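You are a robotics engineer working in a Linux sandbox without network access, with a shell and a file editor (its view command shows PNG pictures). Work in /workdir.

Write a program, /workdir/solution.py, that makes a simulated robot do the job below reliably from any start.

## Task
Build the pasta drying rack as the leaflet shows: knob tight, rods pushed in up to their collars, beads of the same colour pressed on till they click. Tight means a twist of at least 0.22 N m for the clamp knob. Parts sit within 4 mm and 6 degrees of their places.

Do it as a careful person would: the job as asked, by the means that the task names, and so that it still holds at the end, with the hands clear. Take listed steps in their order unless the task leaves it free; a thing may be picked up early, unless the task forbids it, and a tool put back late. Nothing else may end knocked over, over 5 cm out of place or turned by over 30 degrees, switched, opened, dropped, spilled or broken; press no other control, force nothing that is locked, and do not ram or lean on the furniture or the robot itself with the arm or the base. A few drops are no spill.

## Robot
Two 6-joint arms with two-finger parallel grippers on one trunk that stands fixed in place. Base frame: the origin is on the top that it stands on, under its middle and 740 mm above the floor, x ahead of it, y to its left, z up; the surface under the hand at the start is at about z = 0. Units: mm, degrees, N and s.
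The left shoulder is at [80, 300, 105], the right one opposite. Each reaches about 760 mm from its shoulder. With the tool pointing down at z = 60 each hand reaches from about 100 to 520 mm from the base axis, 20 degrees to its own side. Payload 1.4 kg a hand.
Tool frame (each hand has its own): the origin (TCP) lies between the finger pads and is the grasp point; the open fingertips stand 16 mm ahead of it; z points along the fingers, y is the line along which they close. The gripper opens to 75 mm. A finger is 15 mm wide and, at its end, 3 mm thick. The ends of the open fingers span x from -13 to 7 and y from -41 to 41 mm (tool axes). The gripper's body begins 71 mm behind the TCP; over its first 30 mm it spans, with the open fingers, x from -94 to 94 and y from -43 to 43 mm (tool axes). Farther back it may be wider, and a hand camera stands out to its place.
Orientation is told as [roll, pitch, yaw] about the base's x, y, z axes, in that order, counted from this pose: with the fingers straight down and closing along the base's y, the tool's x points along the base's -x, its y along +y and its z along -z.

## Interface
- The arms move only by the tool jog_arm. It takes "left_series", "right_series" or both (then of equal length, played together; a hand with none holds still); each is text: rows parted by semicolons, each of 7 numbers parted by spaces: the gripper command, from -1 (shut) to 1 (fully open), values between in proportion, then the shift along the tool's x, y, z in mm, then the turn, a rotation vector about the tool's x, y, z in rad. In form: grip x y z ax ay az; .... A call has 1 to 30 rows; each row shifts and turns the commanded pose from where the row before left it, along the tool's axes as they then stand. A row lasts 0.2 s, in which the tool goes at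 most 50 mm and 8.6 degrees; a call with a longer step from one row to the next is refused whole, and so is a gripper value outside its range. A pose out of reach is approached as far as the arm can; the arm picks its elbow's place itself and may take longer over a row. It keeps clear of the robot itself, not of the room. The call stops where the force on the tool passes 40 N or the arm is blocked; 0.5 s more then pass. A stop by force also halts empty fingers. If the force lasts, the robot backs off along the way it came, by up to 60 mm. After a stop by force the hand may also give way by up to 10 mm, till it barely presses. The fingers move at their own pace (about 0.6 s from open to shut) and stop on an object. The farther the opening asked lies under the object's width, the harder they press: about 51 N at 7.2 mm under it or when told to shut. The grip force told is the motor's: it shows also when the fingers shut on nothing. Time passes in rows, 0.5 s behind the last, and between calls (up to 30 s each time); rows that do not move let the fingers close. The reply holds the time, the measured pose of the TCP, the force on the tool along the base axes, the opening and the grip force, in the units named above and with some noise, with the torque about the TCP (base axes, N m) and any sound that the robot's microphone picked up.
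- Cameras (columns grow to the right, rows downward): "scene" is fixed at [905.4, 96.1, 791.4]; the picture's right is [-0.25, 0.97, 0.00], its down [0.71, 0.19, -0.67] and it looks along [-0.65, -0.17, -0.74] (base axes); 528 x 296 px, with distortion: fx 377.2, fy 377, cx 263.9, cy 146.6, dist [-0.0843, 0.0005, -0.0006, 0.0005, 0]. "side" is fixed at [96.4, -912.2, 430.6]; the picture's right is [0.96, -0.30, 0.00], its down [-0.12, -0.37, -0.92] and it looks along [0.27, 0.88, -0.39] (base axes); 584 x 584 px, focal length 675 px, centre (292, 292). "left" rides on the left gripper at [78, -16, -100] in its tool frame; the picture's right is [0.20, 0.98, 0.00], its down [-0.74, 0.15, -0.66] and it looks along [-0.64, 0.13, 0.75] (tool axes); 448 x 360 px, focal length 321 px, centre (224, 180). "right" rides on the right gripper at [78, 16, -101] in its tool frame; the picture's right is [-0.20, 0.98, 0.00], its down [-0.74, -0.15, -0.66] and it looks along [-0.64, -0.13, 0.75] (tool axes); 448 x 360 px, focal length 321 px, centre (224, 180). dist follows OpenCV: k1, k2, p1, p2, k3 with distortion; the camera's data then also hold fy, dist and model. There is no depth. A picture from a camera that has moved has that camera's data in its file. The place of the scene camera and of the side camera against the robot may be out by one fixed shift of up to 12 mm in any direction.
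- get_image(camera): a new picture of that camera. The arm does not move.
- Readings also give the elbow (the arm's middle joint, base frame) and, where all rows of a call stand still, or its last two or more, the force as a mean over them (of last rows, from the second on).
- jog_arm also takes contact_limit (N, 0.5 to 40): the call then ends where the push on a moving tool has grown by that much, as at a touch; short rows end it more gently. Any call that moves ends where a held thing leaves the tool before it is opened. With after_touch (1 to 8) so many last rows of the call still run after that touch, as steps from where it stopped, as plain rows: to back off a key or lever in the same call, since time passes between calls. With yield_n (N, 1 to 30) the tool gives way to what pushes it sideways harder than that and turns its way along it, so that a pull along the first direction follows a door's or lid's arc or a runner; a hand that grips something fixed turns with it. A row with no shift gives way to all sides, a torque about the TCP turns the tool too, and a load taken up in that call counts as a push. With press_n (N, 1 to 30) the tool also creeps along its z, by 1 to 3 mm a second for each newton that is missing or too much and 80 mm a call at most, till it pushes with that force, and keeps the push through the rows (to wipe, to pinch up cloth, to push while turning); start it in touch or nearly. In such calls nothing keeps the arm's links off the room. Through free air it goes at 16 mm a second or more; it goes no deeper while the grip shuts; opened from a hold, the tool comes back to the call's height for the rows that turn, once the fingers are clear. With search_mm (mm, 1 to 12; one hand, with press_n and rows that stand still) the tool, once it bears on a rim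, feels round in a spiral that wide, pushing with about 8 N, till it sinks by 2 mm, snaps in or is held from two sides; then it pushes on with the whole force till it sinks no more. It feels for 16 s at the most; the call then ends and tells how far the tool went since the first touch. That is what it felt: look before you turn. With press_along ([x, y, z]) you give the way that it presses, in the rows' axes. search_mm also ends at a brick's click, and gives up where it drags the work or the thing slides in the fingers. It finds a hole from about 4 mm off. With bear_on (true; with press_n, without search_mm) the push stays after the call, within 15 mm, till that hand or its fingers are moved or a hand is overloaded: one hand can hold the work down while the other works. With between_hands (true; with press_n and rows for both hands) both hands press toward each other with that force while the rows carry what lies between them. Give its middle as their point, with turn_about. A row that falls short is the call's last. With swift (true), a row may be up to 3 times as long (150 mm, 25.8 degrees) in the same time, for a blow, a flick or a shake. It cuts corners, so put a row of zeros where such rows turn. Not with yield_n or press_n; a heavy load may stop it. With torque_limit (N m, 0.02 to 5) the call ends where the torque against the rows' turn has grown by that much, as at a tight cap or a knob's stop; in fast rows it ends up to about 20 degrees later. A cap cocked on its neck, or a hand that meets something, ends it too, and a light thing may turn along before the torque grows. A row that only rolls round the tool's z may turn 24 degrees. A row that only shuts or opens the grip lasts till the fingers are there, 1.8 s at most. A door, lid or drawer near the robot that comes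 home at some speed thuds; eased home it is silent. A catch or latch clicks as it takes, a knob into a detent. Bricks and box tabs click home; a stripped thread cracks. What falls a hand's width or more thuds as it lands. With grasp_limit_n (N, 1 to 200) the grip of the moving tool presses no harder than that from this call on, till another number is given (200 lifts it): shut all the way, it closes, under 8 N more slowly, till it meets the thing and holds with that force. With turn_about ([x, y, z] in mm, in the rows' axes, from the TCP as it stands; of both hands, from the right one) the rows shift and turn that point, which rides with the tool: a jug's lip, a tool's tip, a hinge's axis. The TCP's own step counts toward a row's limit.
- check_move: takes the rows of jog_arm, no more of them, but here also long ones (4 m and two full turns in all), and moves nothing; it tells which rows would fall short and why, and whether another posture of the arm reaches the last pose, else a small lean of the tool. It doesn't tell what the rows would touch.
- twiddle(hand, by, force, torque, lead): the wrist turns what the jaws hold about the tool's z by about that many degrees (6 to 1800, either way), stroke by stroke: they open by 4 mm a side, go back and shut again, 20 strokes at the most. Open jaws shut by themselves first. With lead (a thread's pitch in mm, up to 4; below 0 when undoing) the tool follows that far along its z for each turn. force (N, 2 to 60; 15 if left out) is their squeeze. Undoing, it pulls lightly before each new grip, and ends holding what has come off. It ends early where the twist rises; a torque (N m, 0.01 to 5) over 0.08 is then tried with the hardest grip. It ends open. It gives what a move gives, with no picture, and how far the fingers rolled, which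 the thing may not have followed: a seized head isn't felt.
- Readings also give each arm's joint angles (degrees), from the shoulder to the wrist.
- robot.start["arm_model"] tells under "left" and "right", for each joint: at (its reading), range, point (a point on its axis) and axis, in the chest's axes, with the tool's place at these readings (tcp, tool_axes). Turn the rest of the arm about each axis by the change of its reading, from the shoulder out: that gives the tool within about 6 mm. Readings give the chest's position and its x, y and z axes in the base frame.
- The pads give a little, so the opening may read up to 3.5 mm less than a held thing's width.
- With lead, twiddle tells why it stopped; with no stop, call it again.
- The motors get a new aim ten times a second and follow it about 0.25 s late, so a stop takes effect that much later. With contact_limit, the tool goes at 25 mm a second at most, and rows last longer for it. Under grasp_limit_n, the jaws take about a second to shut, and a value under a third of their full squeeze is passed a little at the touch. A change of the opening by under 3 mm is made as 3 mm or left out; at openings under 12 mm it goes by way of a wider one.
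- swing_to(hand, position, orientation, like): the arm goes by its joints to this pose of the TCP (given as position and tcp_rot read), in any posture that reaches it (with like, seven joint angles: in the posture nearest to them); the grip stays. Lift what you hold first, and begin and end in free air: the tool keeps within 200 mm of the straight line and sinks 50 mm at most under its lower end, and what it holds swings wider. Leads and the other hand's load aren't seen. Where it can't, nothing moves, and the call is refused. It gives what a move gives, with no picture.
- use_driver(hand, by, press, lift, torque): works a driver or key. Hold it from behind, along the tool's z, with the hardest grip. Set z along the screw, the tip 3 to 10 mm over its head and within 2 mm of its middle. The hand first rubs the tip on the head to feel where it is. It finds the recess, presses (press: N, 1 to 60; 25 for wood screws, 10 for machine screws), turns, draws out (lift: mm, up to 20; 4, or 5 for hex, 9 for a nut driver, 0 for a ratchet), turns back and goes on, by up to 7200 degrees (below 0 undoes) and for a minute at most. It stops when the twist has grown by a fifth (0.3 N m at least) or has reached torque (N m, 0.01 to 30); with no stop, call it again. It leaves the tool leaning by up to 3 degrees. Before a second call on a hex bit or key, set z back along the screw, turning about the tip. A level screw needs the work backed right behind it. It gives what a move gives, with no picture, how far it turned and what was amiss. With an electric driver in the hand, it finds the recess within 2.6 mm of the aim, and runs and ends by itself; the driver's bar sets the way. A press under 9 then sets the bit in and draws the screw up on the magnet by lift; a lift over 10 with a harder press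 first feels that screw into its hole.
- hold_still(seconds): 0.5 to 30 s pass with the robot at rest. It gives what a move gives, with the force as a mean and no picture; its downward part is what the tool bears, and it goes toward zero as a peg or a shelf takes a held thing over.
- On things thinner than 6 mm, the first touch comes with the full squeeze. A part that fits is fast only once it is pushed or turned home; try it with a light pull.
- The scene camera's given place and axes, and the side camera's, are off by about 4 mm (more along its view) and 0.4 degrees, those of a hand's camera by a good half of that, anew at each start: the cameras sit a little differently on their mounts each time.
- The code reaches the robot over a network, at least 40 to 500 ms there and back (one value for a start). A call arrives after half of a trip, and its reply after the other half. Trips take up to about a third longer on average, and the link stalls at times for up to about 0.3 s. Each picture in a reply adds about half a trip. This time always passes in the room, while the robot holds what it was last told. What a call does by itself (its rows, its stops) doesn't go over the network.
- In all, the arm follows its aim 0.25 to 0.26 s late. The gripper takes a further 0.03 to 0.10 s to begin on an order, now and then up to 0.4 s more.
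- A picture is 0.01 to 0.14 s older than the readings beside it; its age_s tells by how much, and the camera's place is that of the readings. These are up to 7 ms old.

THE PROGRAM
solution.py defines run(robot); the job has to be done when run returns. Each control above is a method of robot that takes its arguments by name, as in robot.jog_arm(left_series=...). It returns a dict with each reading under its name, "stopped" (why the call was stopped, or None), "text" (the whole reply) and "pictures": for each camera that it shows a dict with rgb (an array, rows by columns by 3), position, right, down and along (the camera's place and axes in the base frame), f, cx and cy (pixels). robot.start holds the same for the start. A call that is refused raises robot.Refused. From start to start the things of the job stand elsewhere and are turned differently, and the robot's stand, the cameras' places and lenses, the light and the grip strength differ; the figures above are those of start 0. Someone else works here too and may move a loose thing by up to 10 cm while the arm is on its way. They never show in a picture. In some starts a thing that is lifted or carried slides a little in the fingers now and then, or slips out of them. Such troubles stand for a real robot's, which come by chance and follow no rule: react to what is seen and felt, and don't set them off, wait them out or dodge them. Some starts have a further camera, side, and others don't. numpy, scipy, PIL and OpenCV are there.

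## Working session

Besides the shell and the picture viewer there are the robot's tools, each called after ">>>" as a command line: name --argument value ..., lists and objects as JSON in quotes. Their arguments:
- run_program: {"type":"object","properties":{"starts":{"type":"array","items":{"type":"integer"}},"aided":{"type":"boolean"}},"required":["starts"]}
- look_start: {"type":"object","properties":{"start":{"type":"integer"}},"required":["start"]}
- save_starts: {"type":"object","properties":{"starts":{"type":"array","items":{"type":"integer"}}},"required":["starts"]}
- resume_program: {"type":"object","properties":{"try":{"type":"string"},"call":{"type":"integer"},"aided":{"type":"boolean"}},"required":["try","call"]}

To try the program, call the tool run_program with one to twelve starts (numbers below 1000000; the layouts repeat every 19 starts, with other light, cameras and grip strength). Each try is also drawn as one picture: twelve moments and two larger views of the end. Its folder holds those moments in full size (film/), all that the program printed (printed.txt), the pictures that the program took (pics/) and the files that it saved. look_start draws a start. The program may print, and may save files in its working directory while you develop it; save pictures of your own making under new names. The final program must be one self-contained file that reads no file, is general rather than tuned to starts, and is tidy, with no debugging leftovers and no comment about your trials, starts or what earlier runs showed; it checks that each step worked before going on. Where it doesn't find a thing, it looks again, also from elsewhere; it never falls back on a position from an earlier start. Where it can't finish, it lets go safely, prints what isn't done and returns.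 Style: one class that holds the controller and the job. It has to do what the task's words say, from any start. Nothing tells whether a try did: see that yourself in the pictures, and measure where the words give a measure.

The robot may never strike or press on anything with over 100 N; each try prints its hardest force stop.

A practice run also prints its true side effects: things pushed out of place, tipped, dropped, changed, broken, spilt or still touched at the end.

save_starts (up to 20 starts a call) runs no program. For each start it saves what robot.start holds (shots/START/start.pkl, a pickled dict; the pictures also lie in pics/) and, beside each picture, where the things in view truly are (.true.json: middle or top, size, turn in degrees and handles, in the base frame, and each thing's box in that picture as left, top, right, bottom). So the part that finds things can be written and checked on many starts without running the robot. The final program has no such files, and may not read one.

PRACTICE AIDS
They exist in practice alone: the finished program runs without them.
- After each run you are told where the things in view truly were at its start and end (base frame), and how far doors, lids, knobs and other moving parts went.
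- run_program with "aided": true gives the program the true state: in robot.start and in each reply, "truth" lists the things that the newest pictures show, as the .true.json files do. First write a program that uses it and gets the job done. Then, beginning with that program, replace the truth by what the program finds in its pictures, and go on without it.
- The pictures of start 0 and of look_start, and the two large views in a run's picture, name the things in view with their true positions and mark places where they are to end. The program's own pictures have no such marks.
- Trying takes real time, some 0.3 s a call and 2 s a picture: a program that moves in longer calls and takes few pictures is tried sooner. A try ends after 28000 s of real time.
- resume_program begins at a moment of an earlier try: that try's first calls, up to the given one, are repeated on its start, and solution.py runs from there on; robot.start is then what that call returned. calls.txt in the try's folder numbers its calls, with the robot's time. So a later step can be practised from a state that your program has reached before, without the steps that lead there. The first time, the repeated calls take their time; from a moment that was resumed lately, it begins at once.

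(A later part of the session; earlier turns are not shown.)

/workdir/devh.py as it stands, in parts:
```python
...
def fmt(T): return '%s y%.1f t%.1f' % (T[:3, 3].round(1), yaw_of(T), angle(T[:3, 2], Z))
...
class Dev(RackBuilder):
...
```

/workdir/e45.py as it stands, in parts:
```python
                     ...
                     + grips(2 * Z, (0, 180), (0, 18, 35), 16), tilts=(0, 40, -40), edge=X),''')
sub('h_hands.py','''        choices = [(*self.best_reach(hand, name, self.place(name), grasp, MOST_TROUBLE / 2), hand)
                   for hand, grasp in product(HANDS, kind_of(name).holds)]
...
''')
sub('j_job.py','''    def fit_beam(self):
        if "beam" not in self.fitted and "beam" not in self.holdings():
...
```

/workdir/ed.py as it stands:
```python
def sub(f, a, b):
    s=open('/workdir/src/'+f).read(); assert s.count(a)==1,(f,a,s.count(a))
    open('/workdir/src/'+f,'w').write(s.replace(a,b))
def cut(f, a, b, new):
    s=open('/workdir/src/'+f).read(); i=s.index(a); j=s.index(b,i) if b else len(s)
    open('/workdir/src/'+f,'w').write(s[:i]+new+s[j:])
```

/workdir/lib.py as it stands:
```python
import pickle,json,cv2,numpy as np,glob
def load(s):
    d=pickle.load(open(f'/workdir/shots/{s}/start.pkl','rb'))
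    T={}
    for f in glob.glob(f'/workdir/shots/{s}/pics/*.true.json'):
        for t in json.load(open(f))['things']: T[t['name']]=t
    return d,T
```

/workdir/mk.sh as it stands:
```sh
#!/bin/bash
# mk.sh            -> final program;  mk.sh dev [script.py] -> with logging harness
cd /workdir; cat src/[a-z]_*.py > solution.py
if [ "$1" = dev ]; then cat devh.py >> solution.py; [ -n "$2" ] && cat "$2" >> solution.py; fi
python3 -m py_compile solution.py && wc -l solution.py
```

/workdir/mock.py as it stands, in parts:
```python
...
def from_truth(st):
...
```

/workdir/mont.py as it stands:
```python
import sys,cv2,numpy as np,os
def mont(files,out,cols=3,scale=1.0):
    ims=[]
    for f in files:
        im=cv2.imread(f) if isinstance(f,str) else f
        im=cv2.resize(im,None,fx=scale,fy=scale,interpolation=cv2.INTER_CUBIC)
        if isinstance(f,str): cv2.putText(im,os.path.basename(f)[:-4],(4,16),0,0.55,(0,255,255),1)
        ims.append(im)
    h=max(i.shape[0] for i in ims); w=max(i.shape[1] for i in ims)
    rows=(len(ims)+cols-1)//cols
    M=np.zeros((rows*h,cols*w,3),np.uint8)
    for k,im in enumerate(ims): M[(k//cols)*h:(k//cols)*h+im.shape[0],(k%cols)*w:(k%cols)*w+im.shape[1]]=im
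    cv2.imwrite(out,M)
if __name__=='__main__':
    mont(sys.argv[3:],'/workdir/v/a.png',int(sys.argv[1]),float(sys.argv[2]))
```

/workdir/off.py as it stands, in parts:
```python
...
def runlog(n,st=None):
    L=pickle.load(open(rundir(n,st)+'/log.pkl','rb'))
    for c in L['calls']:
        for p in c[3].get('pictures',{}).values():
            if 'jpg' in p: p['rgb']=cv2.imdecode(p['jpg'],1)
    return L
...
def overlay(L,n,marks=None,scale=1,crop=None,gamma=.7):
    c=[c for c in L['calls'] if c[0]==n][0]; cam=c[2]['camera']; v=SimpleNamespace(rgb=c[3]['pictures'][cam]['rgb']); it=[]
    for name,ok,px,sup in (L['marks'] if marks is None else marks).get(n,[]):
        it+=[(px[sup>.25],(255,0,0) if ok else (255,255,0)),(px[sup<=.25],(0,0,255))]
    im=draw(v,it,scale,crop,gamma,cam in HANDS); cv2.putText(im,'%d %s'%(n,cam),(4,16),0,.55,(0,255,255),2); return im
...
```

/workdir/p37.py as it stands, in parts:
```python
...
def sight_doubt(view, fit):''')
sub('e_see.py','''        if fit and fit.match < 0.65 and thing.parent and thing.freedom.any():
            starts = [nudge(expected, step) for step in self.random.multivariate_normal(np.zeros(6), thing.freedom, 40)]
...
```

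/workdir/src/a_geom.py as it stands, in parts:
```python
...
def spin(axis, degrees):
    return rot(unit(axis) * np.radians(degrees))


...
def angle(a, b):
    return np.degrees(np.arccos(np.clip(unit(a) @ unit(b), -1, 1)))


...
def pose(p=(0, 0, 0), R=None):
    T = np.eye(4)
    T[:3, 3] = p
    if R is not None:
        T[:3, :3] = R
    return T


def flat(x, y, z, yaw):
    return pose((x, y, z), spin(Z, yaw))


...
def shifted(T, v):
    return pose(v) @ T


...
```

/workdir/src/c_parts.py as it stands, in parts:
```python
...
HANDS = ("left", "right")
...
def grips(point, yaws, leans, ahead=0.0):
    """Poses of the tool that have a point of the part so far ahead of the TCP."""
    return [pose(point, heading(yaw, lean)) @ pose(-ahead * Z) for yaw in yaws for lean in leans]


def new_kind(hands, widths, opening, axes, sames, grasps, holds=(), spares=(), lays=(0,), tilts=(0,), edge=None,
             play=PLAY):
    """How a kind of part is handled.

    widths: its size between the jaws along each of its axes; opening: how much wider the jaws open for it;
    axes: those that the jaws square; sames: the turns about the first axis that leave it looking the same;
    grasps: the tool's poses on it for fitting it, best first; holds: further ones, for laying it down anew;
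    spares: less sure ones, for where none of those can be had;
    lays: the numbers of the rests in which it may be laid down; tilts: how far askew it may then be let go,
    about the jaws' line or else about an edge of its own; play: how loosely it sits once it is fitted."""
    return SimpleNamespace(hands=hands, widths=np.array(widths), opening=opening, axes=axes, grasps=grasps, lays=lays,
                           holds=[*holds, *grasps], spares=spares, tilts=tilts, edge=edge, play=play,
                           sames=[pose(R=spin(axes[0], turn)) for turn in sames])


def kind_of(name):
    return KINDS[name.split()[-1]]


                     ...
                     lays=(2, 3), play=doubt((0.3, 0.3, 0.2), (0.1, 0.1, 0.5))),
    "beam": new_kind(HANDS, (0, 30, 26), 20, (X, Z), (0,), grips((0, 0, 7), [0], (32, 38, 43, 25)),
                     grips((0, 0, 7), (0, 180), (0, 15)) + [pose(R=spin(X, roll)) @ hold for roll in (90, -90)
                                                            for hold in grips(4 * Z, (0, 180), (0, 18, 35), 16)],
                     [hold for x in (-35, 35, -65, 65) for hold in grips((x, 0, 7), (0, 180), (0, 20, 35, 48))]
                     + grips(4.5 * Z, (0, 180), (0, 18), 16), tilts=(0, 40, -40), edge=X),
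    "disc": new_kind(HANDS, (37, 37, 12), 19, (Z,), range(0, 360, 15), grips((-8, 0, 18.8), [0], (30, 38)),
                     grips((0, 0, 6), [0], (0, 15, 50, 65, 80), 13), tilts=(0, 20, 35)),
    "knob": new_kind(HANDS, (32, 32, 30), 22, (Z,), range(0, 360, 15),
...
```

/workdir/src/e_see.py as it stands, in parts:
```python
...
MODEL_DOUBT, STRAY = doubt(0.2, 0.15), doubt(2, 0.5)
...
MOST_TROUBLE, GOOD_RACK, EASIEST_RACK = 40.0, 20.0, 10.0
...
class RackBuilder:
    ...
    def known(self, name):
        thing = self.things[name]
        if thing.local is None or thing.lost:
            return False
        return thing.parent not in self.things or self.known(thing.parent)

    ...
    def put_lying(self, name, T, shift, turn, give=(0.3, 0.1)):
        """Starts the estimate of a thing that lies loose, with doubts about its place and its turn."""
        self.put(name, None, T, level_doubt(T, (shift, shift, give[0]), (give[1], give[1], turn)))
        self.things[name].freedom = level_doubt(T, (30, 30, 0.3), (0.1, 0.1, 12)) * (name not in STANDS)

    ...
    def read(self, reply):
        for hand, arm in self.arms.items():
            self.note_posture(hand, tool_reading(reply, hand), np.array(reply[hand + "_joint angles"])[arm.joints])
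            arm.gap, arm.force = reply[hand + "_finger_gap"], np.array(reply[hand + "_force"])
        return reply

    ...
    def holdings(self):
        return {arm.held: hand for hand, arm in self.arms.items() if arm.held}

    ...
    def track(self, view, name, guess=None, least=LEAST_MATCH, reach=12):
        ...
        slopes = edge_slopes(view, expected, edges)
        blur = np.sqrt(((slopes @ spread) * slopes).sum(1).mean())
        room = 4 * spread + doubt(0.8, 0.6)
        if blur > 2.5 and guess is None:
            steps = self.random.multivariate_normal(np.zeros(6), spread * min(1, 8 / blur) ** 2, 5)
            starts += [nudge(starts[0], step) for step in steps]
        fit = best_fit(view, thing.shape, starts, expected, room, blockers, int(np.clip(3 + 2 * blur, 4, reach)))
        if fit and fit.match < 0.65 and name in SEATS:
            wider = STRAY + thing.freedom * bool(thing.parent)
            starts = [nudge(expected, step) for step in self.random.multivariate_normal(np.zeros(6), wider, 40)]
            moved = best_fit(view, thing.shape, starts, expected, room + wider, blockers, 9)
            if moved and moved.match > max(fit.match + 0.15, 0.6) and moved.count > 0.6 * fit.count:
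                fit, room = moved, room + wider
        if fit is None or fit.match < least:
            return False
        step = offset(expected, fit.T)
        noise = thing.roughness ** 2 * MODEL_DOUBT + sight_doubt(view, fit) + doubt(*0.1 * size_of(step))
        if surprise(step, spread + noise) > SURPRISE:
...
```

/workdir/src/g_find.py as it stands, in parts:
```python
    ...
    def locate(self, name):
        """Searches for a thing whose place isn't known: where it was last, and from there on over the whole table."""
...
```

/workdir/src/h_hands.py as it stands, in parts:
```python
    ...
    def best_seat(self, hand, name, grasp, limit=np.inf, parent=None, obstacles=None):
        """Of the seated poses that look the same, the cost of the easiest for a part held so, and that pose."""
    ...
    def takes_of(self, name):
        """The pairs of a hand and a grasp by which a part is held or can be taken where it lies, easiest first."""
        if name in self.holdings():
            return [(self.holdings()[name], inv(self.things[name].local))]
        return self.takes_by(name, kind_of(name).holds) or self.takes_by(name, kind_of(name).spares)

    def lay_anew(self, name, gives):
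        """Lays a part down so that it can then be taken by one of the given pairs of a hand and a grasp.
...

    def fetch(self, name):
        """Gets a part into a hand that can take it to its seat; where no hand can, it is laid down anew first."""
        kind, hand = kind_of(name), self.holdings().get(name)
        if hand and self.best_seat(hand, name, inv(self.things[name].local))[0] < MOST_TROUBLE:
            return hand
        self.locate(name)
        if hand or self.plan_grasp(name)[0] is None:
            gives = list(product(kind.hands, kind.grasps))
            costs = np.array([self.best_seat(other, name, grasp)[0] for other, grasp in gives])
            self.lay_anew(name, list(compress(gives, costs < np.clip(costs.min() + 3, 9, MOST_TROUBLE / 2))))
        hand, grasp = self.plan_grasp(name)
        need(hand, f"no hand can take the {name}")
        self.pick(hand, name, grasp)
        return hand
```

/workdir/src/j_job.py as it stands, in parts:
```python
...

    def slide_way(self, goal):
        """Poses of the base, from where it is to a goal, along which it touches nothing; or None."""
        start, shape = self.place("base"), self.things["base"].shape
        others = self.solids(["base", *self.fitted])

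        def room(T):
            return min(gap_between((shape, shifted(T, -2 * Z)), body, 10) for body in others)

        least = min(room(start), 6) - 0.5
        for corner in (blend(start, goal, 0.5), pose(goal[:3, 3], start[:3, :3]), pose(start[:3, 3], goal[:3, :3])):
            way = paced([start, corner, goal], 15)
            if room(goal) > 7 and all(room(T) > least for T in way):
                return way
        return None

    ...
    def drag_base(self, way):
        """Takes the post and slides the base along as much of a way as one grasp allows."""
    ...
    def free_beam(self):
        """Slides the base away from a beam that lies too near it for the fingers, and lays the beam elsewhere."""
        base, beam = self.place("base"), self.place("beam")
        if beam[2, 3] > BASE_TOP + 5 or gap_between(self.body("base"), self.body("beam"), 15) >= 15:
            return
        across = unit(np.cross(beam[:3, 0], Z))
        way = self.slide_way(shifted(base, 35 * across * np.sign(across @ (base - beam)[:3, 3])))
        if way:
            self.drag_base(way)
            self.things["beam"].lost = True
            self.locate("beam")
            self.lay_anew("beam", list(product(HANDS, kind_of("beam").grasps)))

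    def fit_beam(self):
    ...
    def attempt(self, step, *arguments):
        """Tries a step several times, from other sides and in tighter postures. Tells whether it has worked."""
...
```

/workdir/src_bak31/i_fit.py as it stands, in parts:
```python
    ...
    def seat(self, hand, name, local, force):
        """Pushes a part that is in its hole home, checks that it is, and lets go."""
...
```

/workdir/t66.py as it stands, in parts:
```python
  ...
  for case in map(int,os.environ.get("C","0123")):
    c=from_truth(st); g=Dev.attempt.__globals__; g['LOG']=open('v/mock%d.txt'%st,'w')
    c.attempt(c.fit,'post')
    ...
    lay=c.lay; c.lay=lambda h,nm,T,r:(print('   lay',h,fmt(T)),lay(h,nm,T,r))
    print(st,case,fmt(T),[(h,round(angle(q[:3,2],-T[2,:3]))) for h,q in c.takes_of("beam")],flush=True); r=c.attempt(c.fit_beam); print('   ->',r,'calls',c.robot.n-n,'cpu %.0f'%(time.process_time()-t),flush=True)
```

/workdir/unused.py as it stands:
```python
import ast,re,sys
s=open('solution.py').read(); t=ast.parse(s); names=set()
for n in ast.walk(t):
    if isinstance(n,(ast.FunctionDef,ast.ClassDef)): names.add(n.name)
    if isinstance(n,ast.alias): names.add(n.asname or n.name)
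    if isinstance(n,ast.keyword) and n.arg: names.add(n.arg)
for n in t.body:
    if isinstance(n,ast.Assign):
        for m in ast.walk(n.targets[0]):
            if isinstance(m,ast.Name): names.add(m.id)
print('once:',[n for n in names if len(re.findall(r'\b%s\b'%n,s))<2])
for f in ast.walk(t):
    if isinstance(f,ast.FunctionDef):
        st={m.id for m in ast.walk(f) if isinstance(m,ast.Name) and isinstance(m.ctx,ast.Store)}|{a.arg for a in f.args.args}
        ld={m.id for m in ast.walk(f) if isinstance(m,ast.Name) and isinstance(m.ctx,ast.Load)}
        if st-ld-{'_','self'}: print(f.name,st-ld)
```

View /workdir/v/a.png

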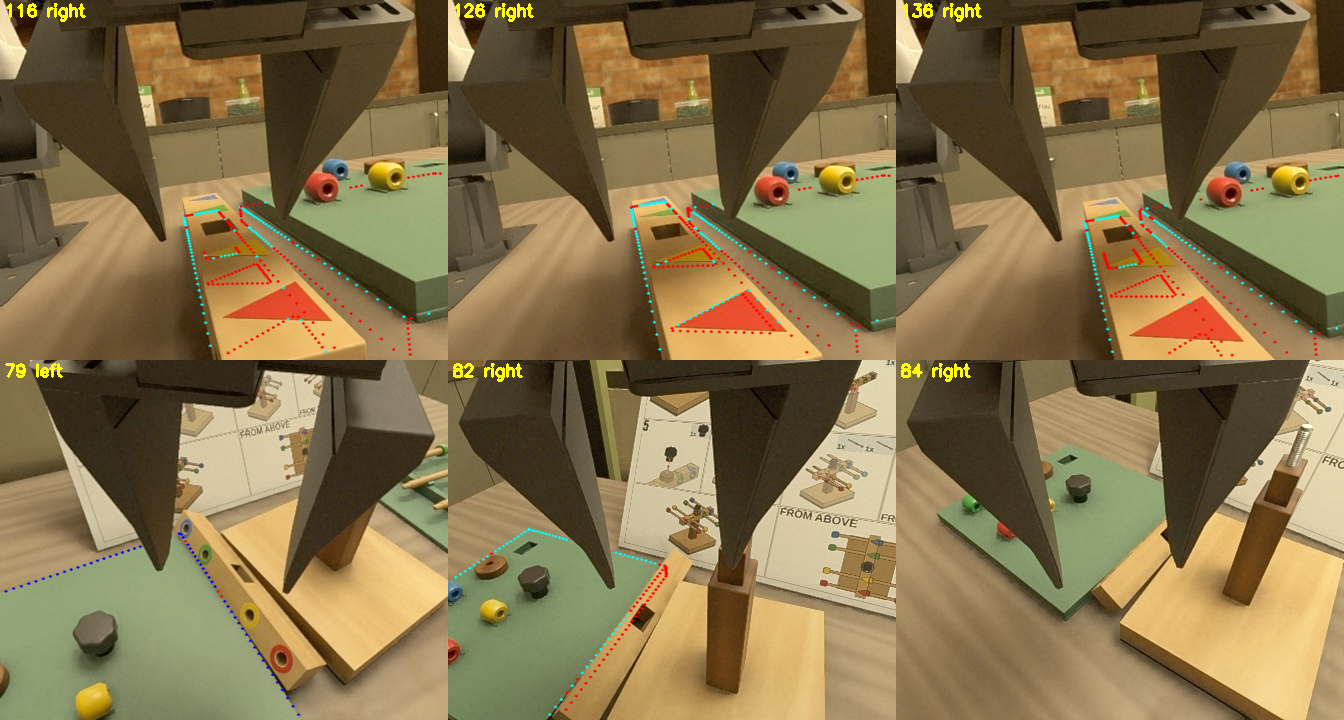

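```bash
cd /workdir && cat > e46.py <<'EOF'
from ed import *
sub('e_see.py','''            wider = STRAY + thing.freedom * bool(thing.parent)
''','''            wider = STRAY + (thing.freedom if thing.parent else 15 * min(thing.misses, 2) * STRAY)
''')
sub('h_hands.py','''    def fetch(self, name):
        """Gets a part into a hand that can take it to its seat; where no hand can, it is laid down anew first."""
        kind, hand = kind_of(name), self.holdings().get(name)
''','''    def gives_of(self, name):
        """The pairs of a hand and a grasp by which a part can well be taken to its seat."""
        gives = list(product(kind_of(name).hands, kind_of(name).grasps))
        costs = np.array([self.best_seat(hand, name, grasp)[0] for hand, grasp in gives])
        return list(compress(gives, costs < np.clip(costs.min() + 3, 9, MOST_TROUBLE / 2)))

    def fetch(self, name):
        """Gets a part into a hand that can take it to its seat; where no hand can, it is laid down anew first."""
        hand = self.holdings().get(name)
''')
sub('h_hands.py','''            gives = list(product(kind.hands, kind.grasps))
            costs = np.array([self.best_seat(other, name, grasp)[0] for other, grasp in gives])
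            self.lay_anew(name, list(compress(gives, costs < np.clip(costs.min() + 3, 9, MOST_TROUBLE / 2))))
''','''            self.lay_anew(name, self.gives_of(name))
''')
sub('j_job.py','''        way = self.slide_way(shifted(base, 35 * across * np.sign(across @ (base - beam)[:3, 3])))
        if way:
            self.drag_base(way)
            self.things["beam"].lost = True
            self.locate("beam")
            self.lay_anew("beam", list(product(HANDS, kind_of("beam").grasps)))
''','''        away = across * np.sign(across @ (base - beam)[:3, 3])
        way = next(filter(None, (self.slide_way(shifted(base, length * away), 1) for length in range(40, 9, -5))), None)
        if way:
            self.drag_base(way)
            self.things["beam"].lost = True
            self.locate("beam")
            self.lay_anew("beam", self.gives_of("beam") or list(product(HANDS, kind_of("beam").grasps)))
''')
sub('j_job.py','''    def slide_way(self, goal):
        """Poses of the base, from where it is to a goal, along which it touches nothing; or None."""''','''    def slide_way(self, goal, margin=7.0):
        """Poses of the base, from where it is to a goal, along which it touches nothing; or None."""''')
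sub('j_job.py','''        least = min(room(start), 6) - 0.5
''','''        least = min(room(start), margin - 1) - 0.5
''')
sub('j_job.py','''if room(goal) > 7 and''','''if room(goal) > margin and''')
EOF
python3 e46.py && cat > t68.py <<'EOF'
from mock import *
for st in [int(sys.argv[1])]:
    c=from_truth(st); g=Dev.attempt.__globals__; g['LOG']=open('v/mock%d.txt'%st,'w')
    c.attempt(c.fit,'post')
    if st==3:
        c.put_lying('base',flat(226,2,0,3),1,.3); T=flat(219,101,13,5); T2=T
    elif st==7: T=flat(406,110,24,-6)@pose(R=spin(X,25)); T2=flat(411,103,13,-.6)
    elif st==11: T=flat(393,9,21,2)@pose(R=spin(X,32)); T2=flat(393,3,13,0)
    c.put_lying('beam',T,1,1); t=time.process_time()
    print(st,fmt(T),[(h,q[:3,3].round().tolist(),round(angle(q[:3,2],-T[2,:3]))) for h,q in c.takes_of("beam")],'cpu %.0f'%(time.process_time()-t),flush=True)
    lay=c.lay; c.lay=lambda h,nm,T,r:(print('   lay',h,fmt(T)),lay(h,nm,T,r))
    pick=c.pick; c.pick=lambda h,nm,q:(print('   pick',h,fmt(q)),pick(h,nm,q))
    db=c.drag_base; c.drag_base=lambda w:(print('   drag',fmt(w[-1])),db(w))
    def loc(n):
        if not c.known(n): c.put_lying('beam',T2,1,1); print('relocated')
    c.locate=loc
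    r=c.attempt(c.fit_beam); print('   ->',r,'cpu %.0f'%(time.process_time()-t),flush=True)
EOF
(timeout 150 python3 t68.py 3 > v/m3.txt & timeout 150 python3 t68.py 7; timeout 100 python3 t68.py 11; wait; cat v/m3.txt)
```

```text
7 [406. 110.  24.] y-6.0 t25.0 [] cpu 1
   drag [360.8 -20.8   0. ] y-6.0 t0.0
relocated
   pick left [ 0.   0.  20.5] y180.0 t180.0
   lay left [210. 195.  13.] y-90.0 t0.0
   pick left [0. 0. 7.] y180.0 t137.0
   -> True cpu 6
11 [393.   9.  21.] y2.0 t32.0 [] cpu 1
   drag [ 371.4 -131.    -0. ] y5.0 t0.0
relocated
Trouble: no hand can move the beam
Trouble: no hand can move the beam
Trouble: no hand can move the beam
relocated
Trouble: no hand can move the beam
relocated
Trouble: no hand can move the beam
relocated
Trouble: no hand can move the beam
relocated
Trouble: no hand can move the beam
relocated
Trouble: no hand can move the beam
relocated
Trouble: no hand can move the beam
relocated
Trouble: no hand can move the beam
   -> False cpu 25
3 [219. 101.  13.] y5.0 t0.0 [] cpu 1
   drag [227.3 -12.9   0. ] y3.0 t0.0
relocated
   pick left [ 0.   0.  20.5] y180.0 t180.0
   lay left [455. 335.  13.] y-45.0 t0.0
   pick left [0. 0. 7.] y180.0 t137.0
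   -> True cpu 11
```

```bash
cd /workdir && python3 - <<'EOF'
from ed import *
s=open('src/c_parts.py').read()
i=s.index('    "beam": new_kind('); j=s.index('    "disc": new_kind(')
s=s[:i]+'''    "beam": new_kind(HANDS, (0, 30, 26), 20, (X, Z), (0,), grips((0, 0, 7), [0], (32, 38, 43, 25)),
                     grips((0, 0, 7), (0, 180), (0, 15)) + [pose(R=spin(X, roll)) @ hold for roll in (90, -90)
                                                            for hold in grips(4 * Z, (0, 180), (0, 18, 35), 16)],
                     [hold for x in (-35, 35, -65, 65) for hold in grips((x, 0, 7), (0, 180), (0, 20, 35, 48))]
                     + [hold for lean in (0, 15, 30) for hold in grips((4.5 + lean / 9) * Z, (0, 180), [lean], 16)],
                     tilts=(0, 40, -40), edge=X),
'''+s[j:]
open('src/c_parts.py','w').write(s)
EOF
timeout 100 python3 t68.py 11; awk 'length>120' src/*.py
```

```text
11 [393.   9.  21.] y2.0 t32.0 [] cpu 1
   drag [ 371.4 -131.    -0. ] y5.0 t0.0
relocated
   pick right [-8.   0.  21.7] y180.0 t150.0
   lay right [210. 195.  13.] y90.0 t0.0
   pick right [0. 0. 7.] y180.0 t137.0
   -> True cpu 5
```

```bash
cd /workdir && ./mk.sh dev s45.py; python3 unused.py
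```

```text
2516 solution.py
once: ['torque_limit', 'return_index', 'suppress', 'return_predecessors', 'linewidth', 'borderMode', '__getattr__', 'os', 'file', 'maxsize', 'indices', 'precision', 'indexing', 'flush', 'endpoint']
track {'T0'}
```

>>> run_program --starts '[7,3]' --aided true

```text
start 7: the program ran to its end; ended at 500 s after 132 calls; force stops 0; side effects: none; picture: runs/047_start7/film.png
truly, at the start (base frame, mm): pasta rack base middle [365.0, 19.0, 15.0], turned -96.0 degrees; pasta rack post middle [460.0, 330.0, 95.0], turned -89.0 degrees; pasta rack beam middle [384.0, 164.0, 29.0], turned -89.0 degrees; clamp disc middle [405.0, 329.0, 22.0], turned -89.0 degrees; red drying rod middle [373.0, -308.0, 29.0], turned -1.0 degrees; yellow drying rod middle [423.0, -308.0, 29.0], turned -1.0 degrees; green drying rod middle [473.0, -309.0, 29.0], turned -1.0 degrees; blue drying rod middle [323.0, -307.0, 29.0], turned -1.0 degrees; clamp knob middle [449.0, 236.0, 31.0], turned 77.0 degrees; red end bead middle [297.0, 252.0, 26.0], turned 161.0 degrees; yellow end bead middle [352.0, 253.0, 26.0], turned 161.0 degrees; green end bead middle [295.0, 327.0, 26.0], turned 161.0 degrees; blue end bead middle [350.0, 328.0, 26.0], turned 161.0 degrees; rod holder middle [398.0, -308.0, 15.0], turned -91.0 degrees; pasta rack parts holder middle [382.0, 244.0, 9.0], turned -89.0 degrees; pasta drying rack leaflet middle [615.0, 10.0, 133.0], turned -90.0 degrees
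truly, at the end (base frame, mm): pasta rack base middle [363.0, -17.0, 15.0], turned -96.0 degrees; pasta rack post middle [362.0, -17.0, 99.0], turned -96.0 degrees; pasta rack beam middle [410.0, 100.0, 19.0], turned -92.0 degrees; clamp disc middle [405.0, 329.0, 22.0], turned -89.0 degrees; red drying rod middle [373.0, -308.0, 29.0], turned -1.0 degrees; yellow drying rod middle [423.0, -308.0, 29.0], turned -1.0 degrees; green drying rod middle [473.0, -309.0, 29.0], turned -1.0 degrees; blue drying rod middle [323.0, -307.0, 29.0], turned -1.0 degrees; clamp knob middle [449.0, 236.0, 31.0], turned 77.0 degrees; red end bead middle [297.0, 252.0, 26.0], turned 161.0 degrees; yellow end bead middle [352.0, 253.0, 26.0], turned 161.0 degrees; green end bead middle [295.0, 327.0, 26.0], turned 161.0 degrees; blue end bead middle [350.0, 328.0, 26.0], turned 161.0 degrees; pasta rack parts holder middle [382.0, 244.0, 9.0], turned -89.0 degrees; rod holder middle [398.0, -308.0, 15.0], turned -91.0 degrees; pasta drying rack leaflet middle [616.0, 10.0, 133.0], turned -90.0 degrees
post True
staged 396 beam (60, 100, 0) 12 hand left
Trouble: the beam slipped out of the fingers
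Trouble: no hand can move the beam
Trouble: no hand can move the beam
Trouble: no hand can move the beam
Trouble: no hand can move the beam
Trouble: no hand can move the beam
Trouble: the beam is nowhere to be seen
Trouble: the beam is nowhere to be seen
Trouble: the beam is nowhere to be seen
Trouble: the beam is nowhere to be seen
beam False
calls 132 pics 45 cpu 464

start 3: the program ran to its end; ended at 301 s after 141 calls; force stops 0; side effects: none; picture: runs/047_start3/film.png
truly, at the start (base frame, mm): pasta rack base middle [222.0, 3.0, 15.0], turned -91.0 degrees; pasta rack post middle [325.0, 330.0, 95.0], turned -90.0 degrees; pasta rack beam middle [245.0, 165.0, 29.0], turned -90.0 degrees; clamp disc middle [270.0, 330.0, 22.0], turned -90.0 degrees; red drying rod middle [228.0, -234.0, 29.0], turned 0.0 degrees; yellow drying rod middle [278.0, -234.0, 29.0], turned 0.0 degrees; green drying rod middle [328.0, -234.0, 29.0], turned 0.0 degrees; blue drying rod middle [178.0, -234.0, 29.0], turned 0.0 degrees; clamp knob middle [259.0, 269.0, 31.0], turned -164.0 degrees; red end bead middle [160.0, 255.0, 26.0], turned 160.0 degrees; yellow end bead middle [215.0, 255.0, 26.0], turned 160.0 degrees; green end bead middle [160.0, 330.0, 26.0], turned 160.0 degrees; blue end bead middle [215.0, 330.0, 26.0], turned 160.0 degrees; pasta rack parts holder middle [245.0, 245.0, 9.0], turned -90.0 degrees; rod holder middle [252.0, -234.0, 15.0], turned -90.0 degrees; pasta drying rack leaflet middle [465.0, 10.0, 133.0], turned -90.0 degrees
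truly, at the end (base frame, mm): pasta rack base middle [226.0, 1.0, 15.0], turned -87.0 degrees; pasta rack post middle [226.0, 1.0, 99.0], turned -86.0 degrees; pasta rack beam middle [226.0, 2.0, 151.0], turned -86.0 degrees; clamp disc middle [270.0, 330.0, 22.0], turned -90.0 degrees; red drying rod middle [228.0, -234.0, 29.0], turned 0.0 degrees; yellow drying rod middle [278.0, -234.0, 29.0], turned 0.0 degrees; green drying rod middle [328.0, -234.0, 29.0], turned 0.0 degrees; blue drying rod middle [178.0, -234.0, 29.0], turned 0.0 degrees; clamp knob middle [259.0, 269.0, 31.0], turned -164.0 degrees; red end bead middle [160.0, 255.0, 26.0], turned 160.0 degrees; yellow end bead middle [215.0, 255.0, 26.0], turned 160.0 degrees; green end bead middle [160.0, 330.0, 26.0], turned 160.0 degrees; blue end bead middle [215.0, 330.0, 26.0], turned 160.0 degrees; rod holder middle [252.0, -234.0, 15.0], turned -90.0 degrees; pasta drying rack leaflet middle [465.0, 10.0, 133.0], turned -90.0 degrees; pasta rack parts holder middle [245.0, 245.0, 9.0], turned -90.0 degrees
post True
staged 397 beam (-20, 75, 0) 12 hand right
Trouble: the beam slipped out of the fingers
beam True
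calls 141 pics 48 cpu 117
```

```bash
cd /workdir; grep -n -E "find beam|TRUTH.*beam|LAY|LAID|FAIL|beam  " runs/047_start7/log.txt | sed -n '/slipped/,$p' | head -30 | cut -c1-200; python3 - <<'EOF'
from off import *
L=runlog(47,7)
ns=[int(l.split()[0][1:]) for l in open('runs/047_start7/log.txt') if 'PIC' in l][-4:-1]
cv2.imwrite('v/a.png',np.hstack([overlay(L,n) for n in ns]))
EOF
```

```text
167:!!! FAIL the beam slipped out of the fingers
169:      TRUTH beam [411 110  24] y-96 t27 e[ 10  12 190]
174:    beam         True m0.85 n399 d[-3.3  1.3 -0.3] [1.  3.5 0.4] -> [412.4 111.1  23.2] y-4.1 t26.2
175:   find beam True 50.4s [(0.77, [415, 116, 23], 0, 25), (0.77, [415, 110, 23], -6, 25), (0.77, [412, 111, 23], -4, 25), (0.77, [412, 111, 23], -4, 25)]
179:    beam         True m0.85 n399 d[-0.4 -0.1  0.2] [ 1.1  1.  -5.1] -> [412.1 111.   23.1] y-4.2 t26.2
180:    beam         True m0.89 n330 d[-0.4  0.3  1.5] [ 0.3 -0.   0.1] -> [411.8 111.   23.9] y-4.1 t26.4
181:   find beam True 11.8s [(0.8, [412, 111, 23], 0, 25), (0.8, [412, 111, 23], 0, 25), (0.8, [412, 111, 23], -4, 25), (0.8, [412, 111, 23], -4, 25)]
203:    beam         True m0.85 n402 d[ 4.4  1.2 -3.8] [10.   2.4  3.2] -> [410.1 101.1  20.4] y-2.1 t34.9
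204:   find beam True 59.6s [(0.75, [412, 105, 23], 0, 25), (0.75, [406, 99, 23], 0, 25), (0.75, [406, 99, 23], -6, 25), (0.74, [410, 101, 23], -2, 25)]
207:    beam         True m0.85 n402 d[-0.2 -1.5 -2.7] [10.1 -0.6 -2.1] -> [409.9 101.   20.2] y-2.1 t34.9
208:    beam         True m0.87 n375 d[ 0.1 -0.7  0.9] [ 0.4 -0.1  0.2] -> [410.2 100.5  20.1] y-2.0 t35.2
209:   find beam True 14.1s [(0.78, [410, 101, 23], 0, 25), (0.78, [410, 101, 23], -2, 25), (0.78, [410, 101, 23], -2, 25), (0.78, [410, 101, 23], -2, 25)]
210:   LAY ANEW beam
211:!!! FAIL no hand can move the beam
213:      TRUTH base [364   0  15] y-96 t0 e[1 0 2] | post [364   0  99] y-96 t0 e[ 1  0 -1] | beam [410 100  19] y-92 t36 e[0 1 1]
237:    beam         True m0.88 n400 d[ 0.2 -1.5 -3.2] [10.   0.2 -0.1] -> [410.1 100.4  19.8] y-2.1 t34.8
238:   find beam True 61.5s [(0.81, [410, 100, 23], -2, 25), (0.81, [410, 100, 23], -2, 25), (0.81, [410, 100, 23], -2, 25), (0.81, [410, 100, 23], -2, 25)]
241:    beam         True m0.88 n400 d[-0.1 -1.5 -3.3] [10.  -0.8 -2. ] -> [409.8 100.4  19.7] y-2.1 t34.8
242:    beam         True m0.90 n360 d[ 0.2 -0.   1.1] [0.7 0.  0.1] -> [409.9 100.3  20.2] y-2.0 t35.5
243:   find beam True 9.4s [(0.83, [410, 100, 23], 0, 25), (0.83, [410, 100, 23], -2, 25), (0.83, [410, 100, 23], -2, 25), (0.83, [410, 100, 23], -2, 25)]
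244:   LAY ANEW beam
245:!!! FAIL no hand can move the beam
252:    beam         True m0.86 n387 d[ 0.5 -0.9 -3.6] [10.  -0.7 -1.9] -> [410.3 101.   19.5] y-2.0 t34.8
253:   find beam True 62.9s [(0.74, [410, 106, 23], 0, 25), (0.74, [410, 101, 23], -2, 25), (0.74, [410, 101, 23], -2, 25), (0.74, [410, 101, 23], -2, 25)]
256:    beam         True m0.87 n440 d[ 0.3 -1.4 -2.9] [10.   0.4 -0.2] -> [410.3 101.7  20.1] y-2.0 t34.8
257:    beam         True m0.86 n387 d[ 0.3 -1.  -0. ] [ 0.2 -0.2  0. ] -> [410.5 101.2  19.9] y-2.0 t35.0
258:   find beam True 9.5s [(0.77, [410, 102, 23], -2, 25), (0.77, [410, 102, 23], -2, 25), (0.77, [410, 102, 23], -2, 25), (0.77, [410, 102, 23], -2, 25)]
259:   LAY ANEW beam
260:!!! FAIL no hand can move the beam
267:    beam         True m0.90 n362 d[-0.4 -3.  -0.6] [-29.5  -1.4  -1.5] -> [410.  100.4  20.2] y-1.9 t39.1
```

View /workdir/v/a.png

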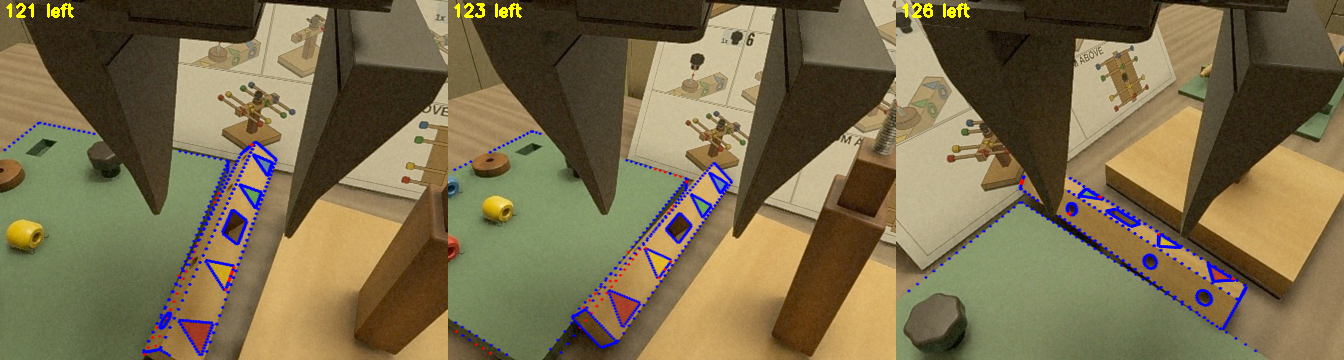

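```bash
cd /workdir && python3 - <<'EOF'
from ed import *
s=open('src/c_parts.py').read()
i=s.index('    "beam": new_kind('); j=s.index('    "disc": new_kind(')
s=s[:i]+'''    "beam": new_kind(HANDS, (0, 30, 26), 20, (X, Z), (0,), grips((0, 0, 7), [0], (32, 38, 43, 25)),
                     grips((0, 0, 7), (0, 180), (0, 15)) + rolled(grips(4 * Z, (0, 180), (0, 18, 35), 16), (90, -90)),
                     [hold for x in (-35, 35, -65, 65) for hold in grips((x, 0, 7), (0, 180), (0, 20, 35, 48))]
                     + [hold for lean in (0, 15, 30) for hold in grips((4.5 + lean / 9) * Z, (0, 180), [lean], 16)]
                     + rolled(grips(Z, (0, 180), (0, 15, 30), 16), (20, -20, 70, -70, 110, -110)),
                     tilts=(0, 40, -40), edge=X),
'''+s[j:]
s=s.replace('''def new_kind(''','''def rolled(grasps, rolls):
    """The grasps, turned about the part's x by each of the rolls."""
    return [pose(R=spin(X, roll)) @ grasp for roll in rolls for grasp in grasps]


def new_kind(''',1)
open('src/c_parts.py','w').write(s)
EOF
cat > t70.py <<'EOF'
from mock import *
c=from_truth(7); g=Dev.attempt.__globals__; g['LOG']=open('v/mock7.txt','w')
c.attempt(c.fit,'post')
for by in (0,-17):
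  c.put_lying('base',flat(363,by,0,-6),1,.3)
  for T in [flat(410,100,19.7,-2)@pose(R=spin(X,35)),flat(410,100,19.7,-2)@pose(R=spin(X,-55)),flat(410,100,19.7,178)@pose(R=spin(X,55)),flat(411,106,22,-2)@pose(R=spin(X,25))]:
    c.put_lying('beam',T,1,1); t=time.process_time()
    print(by,fmt(T),[(h,q[:3,3].round().tolist(),round(angle((T@q)[:3,2],-Z))) for h,q in c.takes_of("beam")],'cpu %.0f'%(time.process_time()-t),flush=True)
c.put_lying('beam',flat(410,100,19.7,-2)@pose(R=spin(X,35)),1,1)
lay=c.lay; c.lay=lambda h,nm,T,r:(print('   lay',h,fmt(T)),lay(h,nm,T,r))
pick=c.pick; c.pick=lambda h,nm,q:(print('   pick',h,fmt(q)),pick(h,nm,q))
db=c.drag_base; c.drag_base=lambda w:(print('   drag',fmt(w[-1])),db(w))
print(c.attempt(c.fit_beam))
EOF
timeout 120 python3 t70.py; awk 'length>120' src/*.py
```

```text
0 [410.  100.   19.7] y-2.0 t35.0 [] cpu 1
0 [410.  100.   19.7] y-2.0 t55.0 [] cpu 0
0 [410.  100.   19.7] y178.0 t55.0 [] cpu 0
0 [411. 106.  22.] y-2.0 t25.0 [('left', [-4.0, 6.0, 15.0], 16), ('left', [-8.0, 5.0, 14.0], 30), ('right', [-8.0, 5.0, 14.0], 30), ('left', [0.0, 6.0, 16.0], 5)] cpu 1
-17 [410.  100.   19.7] y-2.0 t35.0 [('left', [-4.0, 6.0, 15.0], 21), ('left', [-8.0, 5.0, 14.0], 33), ('right', [-4.0, 6.0, 15.0], 21), ('right', [-8.0, 5.0, 14.0], 33)] cpu 1
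-17 [410.  100.   19.7] y-2.0 t55.0 [('left', [-4.0, -15.0, 6.0], 21), ('left', [-8.0, -14.0, 5.0], 33), ('right', [-4.0, -15.0, 6.0], 21), ('right', [-8.0, -14.0, 5.0], 33)] cpu 0
-17 [410.  100.   19.7] y178.0 t55.0 [('left', [4.0, 15.0, 6.0], 21), ('left', [8.0, 14.0, 5.0], 33), ('right', [4.0, 15.0, 6.0], 21), ('right', [8.0, 14.0, 5.0], 33)] cpu 0
-17 [411. 106.  22.] y-2.0 t25.0 [('right', [0.0, 0.0, 7.0], 25), ('left', [0.0, 0.0, 7.0], 29), ('right', [0.0, 0.0, 7.0], 40), ('right', [0.0, 0.0, 7.0], 29), ('right', [0.0, 0.0, 7.0], 35), ('right', [0.0, 0.0, 7.0], 44), ('right', [0.0, 0.0, 7.0], 48)] cpu 0
   pick right [-8.   5.1 14. ] y-168.8 t144.5
   lay right [210.  195.   19.6] y90.0 t40.0
   pick right [0. 0. 7.] y180.0 t137.0
True
```

```bash
cd /workdir && python3 - <<'EOF'
from ed import *
sub('c_parts.py','tilts=(0, 40, -40), edge=X','tilts=(0, 20, -20, 40, -40), edge=X')
EOF
timeout 120 python3 t70.py | tail -4; cat t34.py; ./mk.sh dev s45.py; (nohup python3 t34.py 8 9 4 16 0 3 14 13 > v/t34a.txt 2>&1 &)
```

```text
Trouble: there is no way to lay the beam down
   lay right [210. -15.  13.] y75.0 t0.0
   pick right [0. 0. 7.] y180.0 t137.0
True
from mock import *
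import off
for st in map(int,sys.argv[1:]):
    c=from_truth(st); t=time.process_time(); g=Dev.attempt.__globals__; g['LOG']=open('v/mock%d.txt'%st,'w')
    print('---',st,fmt(c.place('base')))
    try: c.build()
    except Exception: print(traceback.format_exc()[-600:])
    print(st,'calls',c.robot.n,'t %.0f'%c.robot.t,'cpu %.0f'%(time.process_time()-t),fmt(c.place('base')),len(c.fitted))
2521 solution.py
```

>>> run_program --starts '[7]' --aided true

```text
start 7: the program ran to its end; ended at 509 s after 145 calls; force stops 0; side effects: none; picture: runs/048_start7/film.png
truly, at the start (base frame, mm): pasta rack base middle [365.0, 19.0, 15.0], turned -96.0 degrees; pasta rack post middle [460.0, 330.0, 95.0], turned -89.0 degrees; pasta rack beam middle [384.0, 164.0, 29.0], turned -89.0 degrees; clamp disc middle [405.0, 329.0, 22.0], turned -89.0 degrees; red drying rod middle [373.0, -308.0, 29.0], turned -1.0 degrees; yellow drying rod middle [423.0, -308.0, 29.0], turned -1.0 degrees; green drying rod middle [473.0, -309.0, 29.0], turned -1.0 degrees; blue drying rod middle [323.0, -307.0, 29.0], turned -1.0 degrees; clamp knob middle [449.0, 236.0, 31.0], turned 77.0 degrees; red end bead middle [297.0, 252.0, 26.0], turned 161.0 degrees; yellow end bead middle [352.0, 253.0, 26.0], turned 161.0 degrees; green end bead middle [295.0, 327.0, 26.0], turned 161.0 degrees; blue end bead middle [350.0, 328.0, 26.0], turned 161.0 degrees; rod holder middle [398.0, -308.0, 15.0], turned -91.0 degrees; pasta rack parts holder middle [382.0, 244.0, 9.0], turned -89.0 degrees; pasta drying rack leaflet middle [615.0, 10.0, 133.0], turned -90.0 degrees
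truly, at the end (base frame, mm): pasta rack base middle [361.0, -31.0, 15.0], turned -96.0 degrees; pasta rack post middle [361.0, -31.0, 99.0], turned -96.0 degrees; pasta rack beam middle [391.0, 86.0, 13.0], turned 90.0 degrees; clamp disc middle [405.0, 329.0, 22.0], turned -89.0 degrees; red drying rod middle [373.0, -308.0, 29.0], turned -1.0 degrees; yellow drying rod middle [423.0, -308.0, 29.0], turned -1.0 degrees; green drying rod middle [473.0, -309.0, 29.0], turned -1.0 degrees; blue drying rod middle [323.0, -307.0, 29.0], turned -1.0 degrees; clamp knob middle [449.0, 236.0, 31.0], turned 77.0 degrees; red end bead middle [297.0, 252.0, 26.0], turned 161.0 degrees; yellow end bead middle [352.0, 253.0, 26.0], turned 161.0 degrees; green end bead middle [295.0, 327.0, 26.0], turned 161.0 degrees; blue end bead middle [350.0, 328.0, 26.0], turned 161.0 degrees; pasta rack parts holder middle [382.0, 244.0, 9.0], turned -89.0 degrees; rod holder middle [398.0, -308.0, 15.0], turned -91.0 degrees; pasta drying rack leaflet middle [624.0, 9.0, 133.0], turned -92.0 degrees
post True
staged 396 beam (60, 100, 0) 12 hand left
Trouble: the beam slipped out of the fingers
Trouble: no hand can move the beam
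Trouble: the beam slipped out of the fingers
Trouble: the beam is nowhere to be seen
Trouble: the beam is nowhere to be seen
Trouble: the beam is nowhere to be seen
Trouble: the beam is nowhere to be seen
Trouble: the beam is nowhere to be seen
Trouble: the beam is nowhere to be seen
Trouble: the beam is nowhere to be seen
beam False
calls 145 pics 46 cpu 448
```

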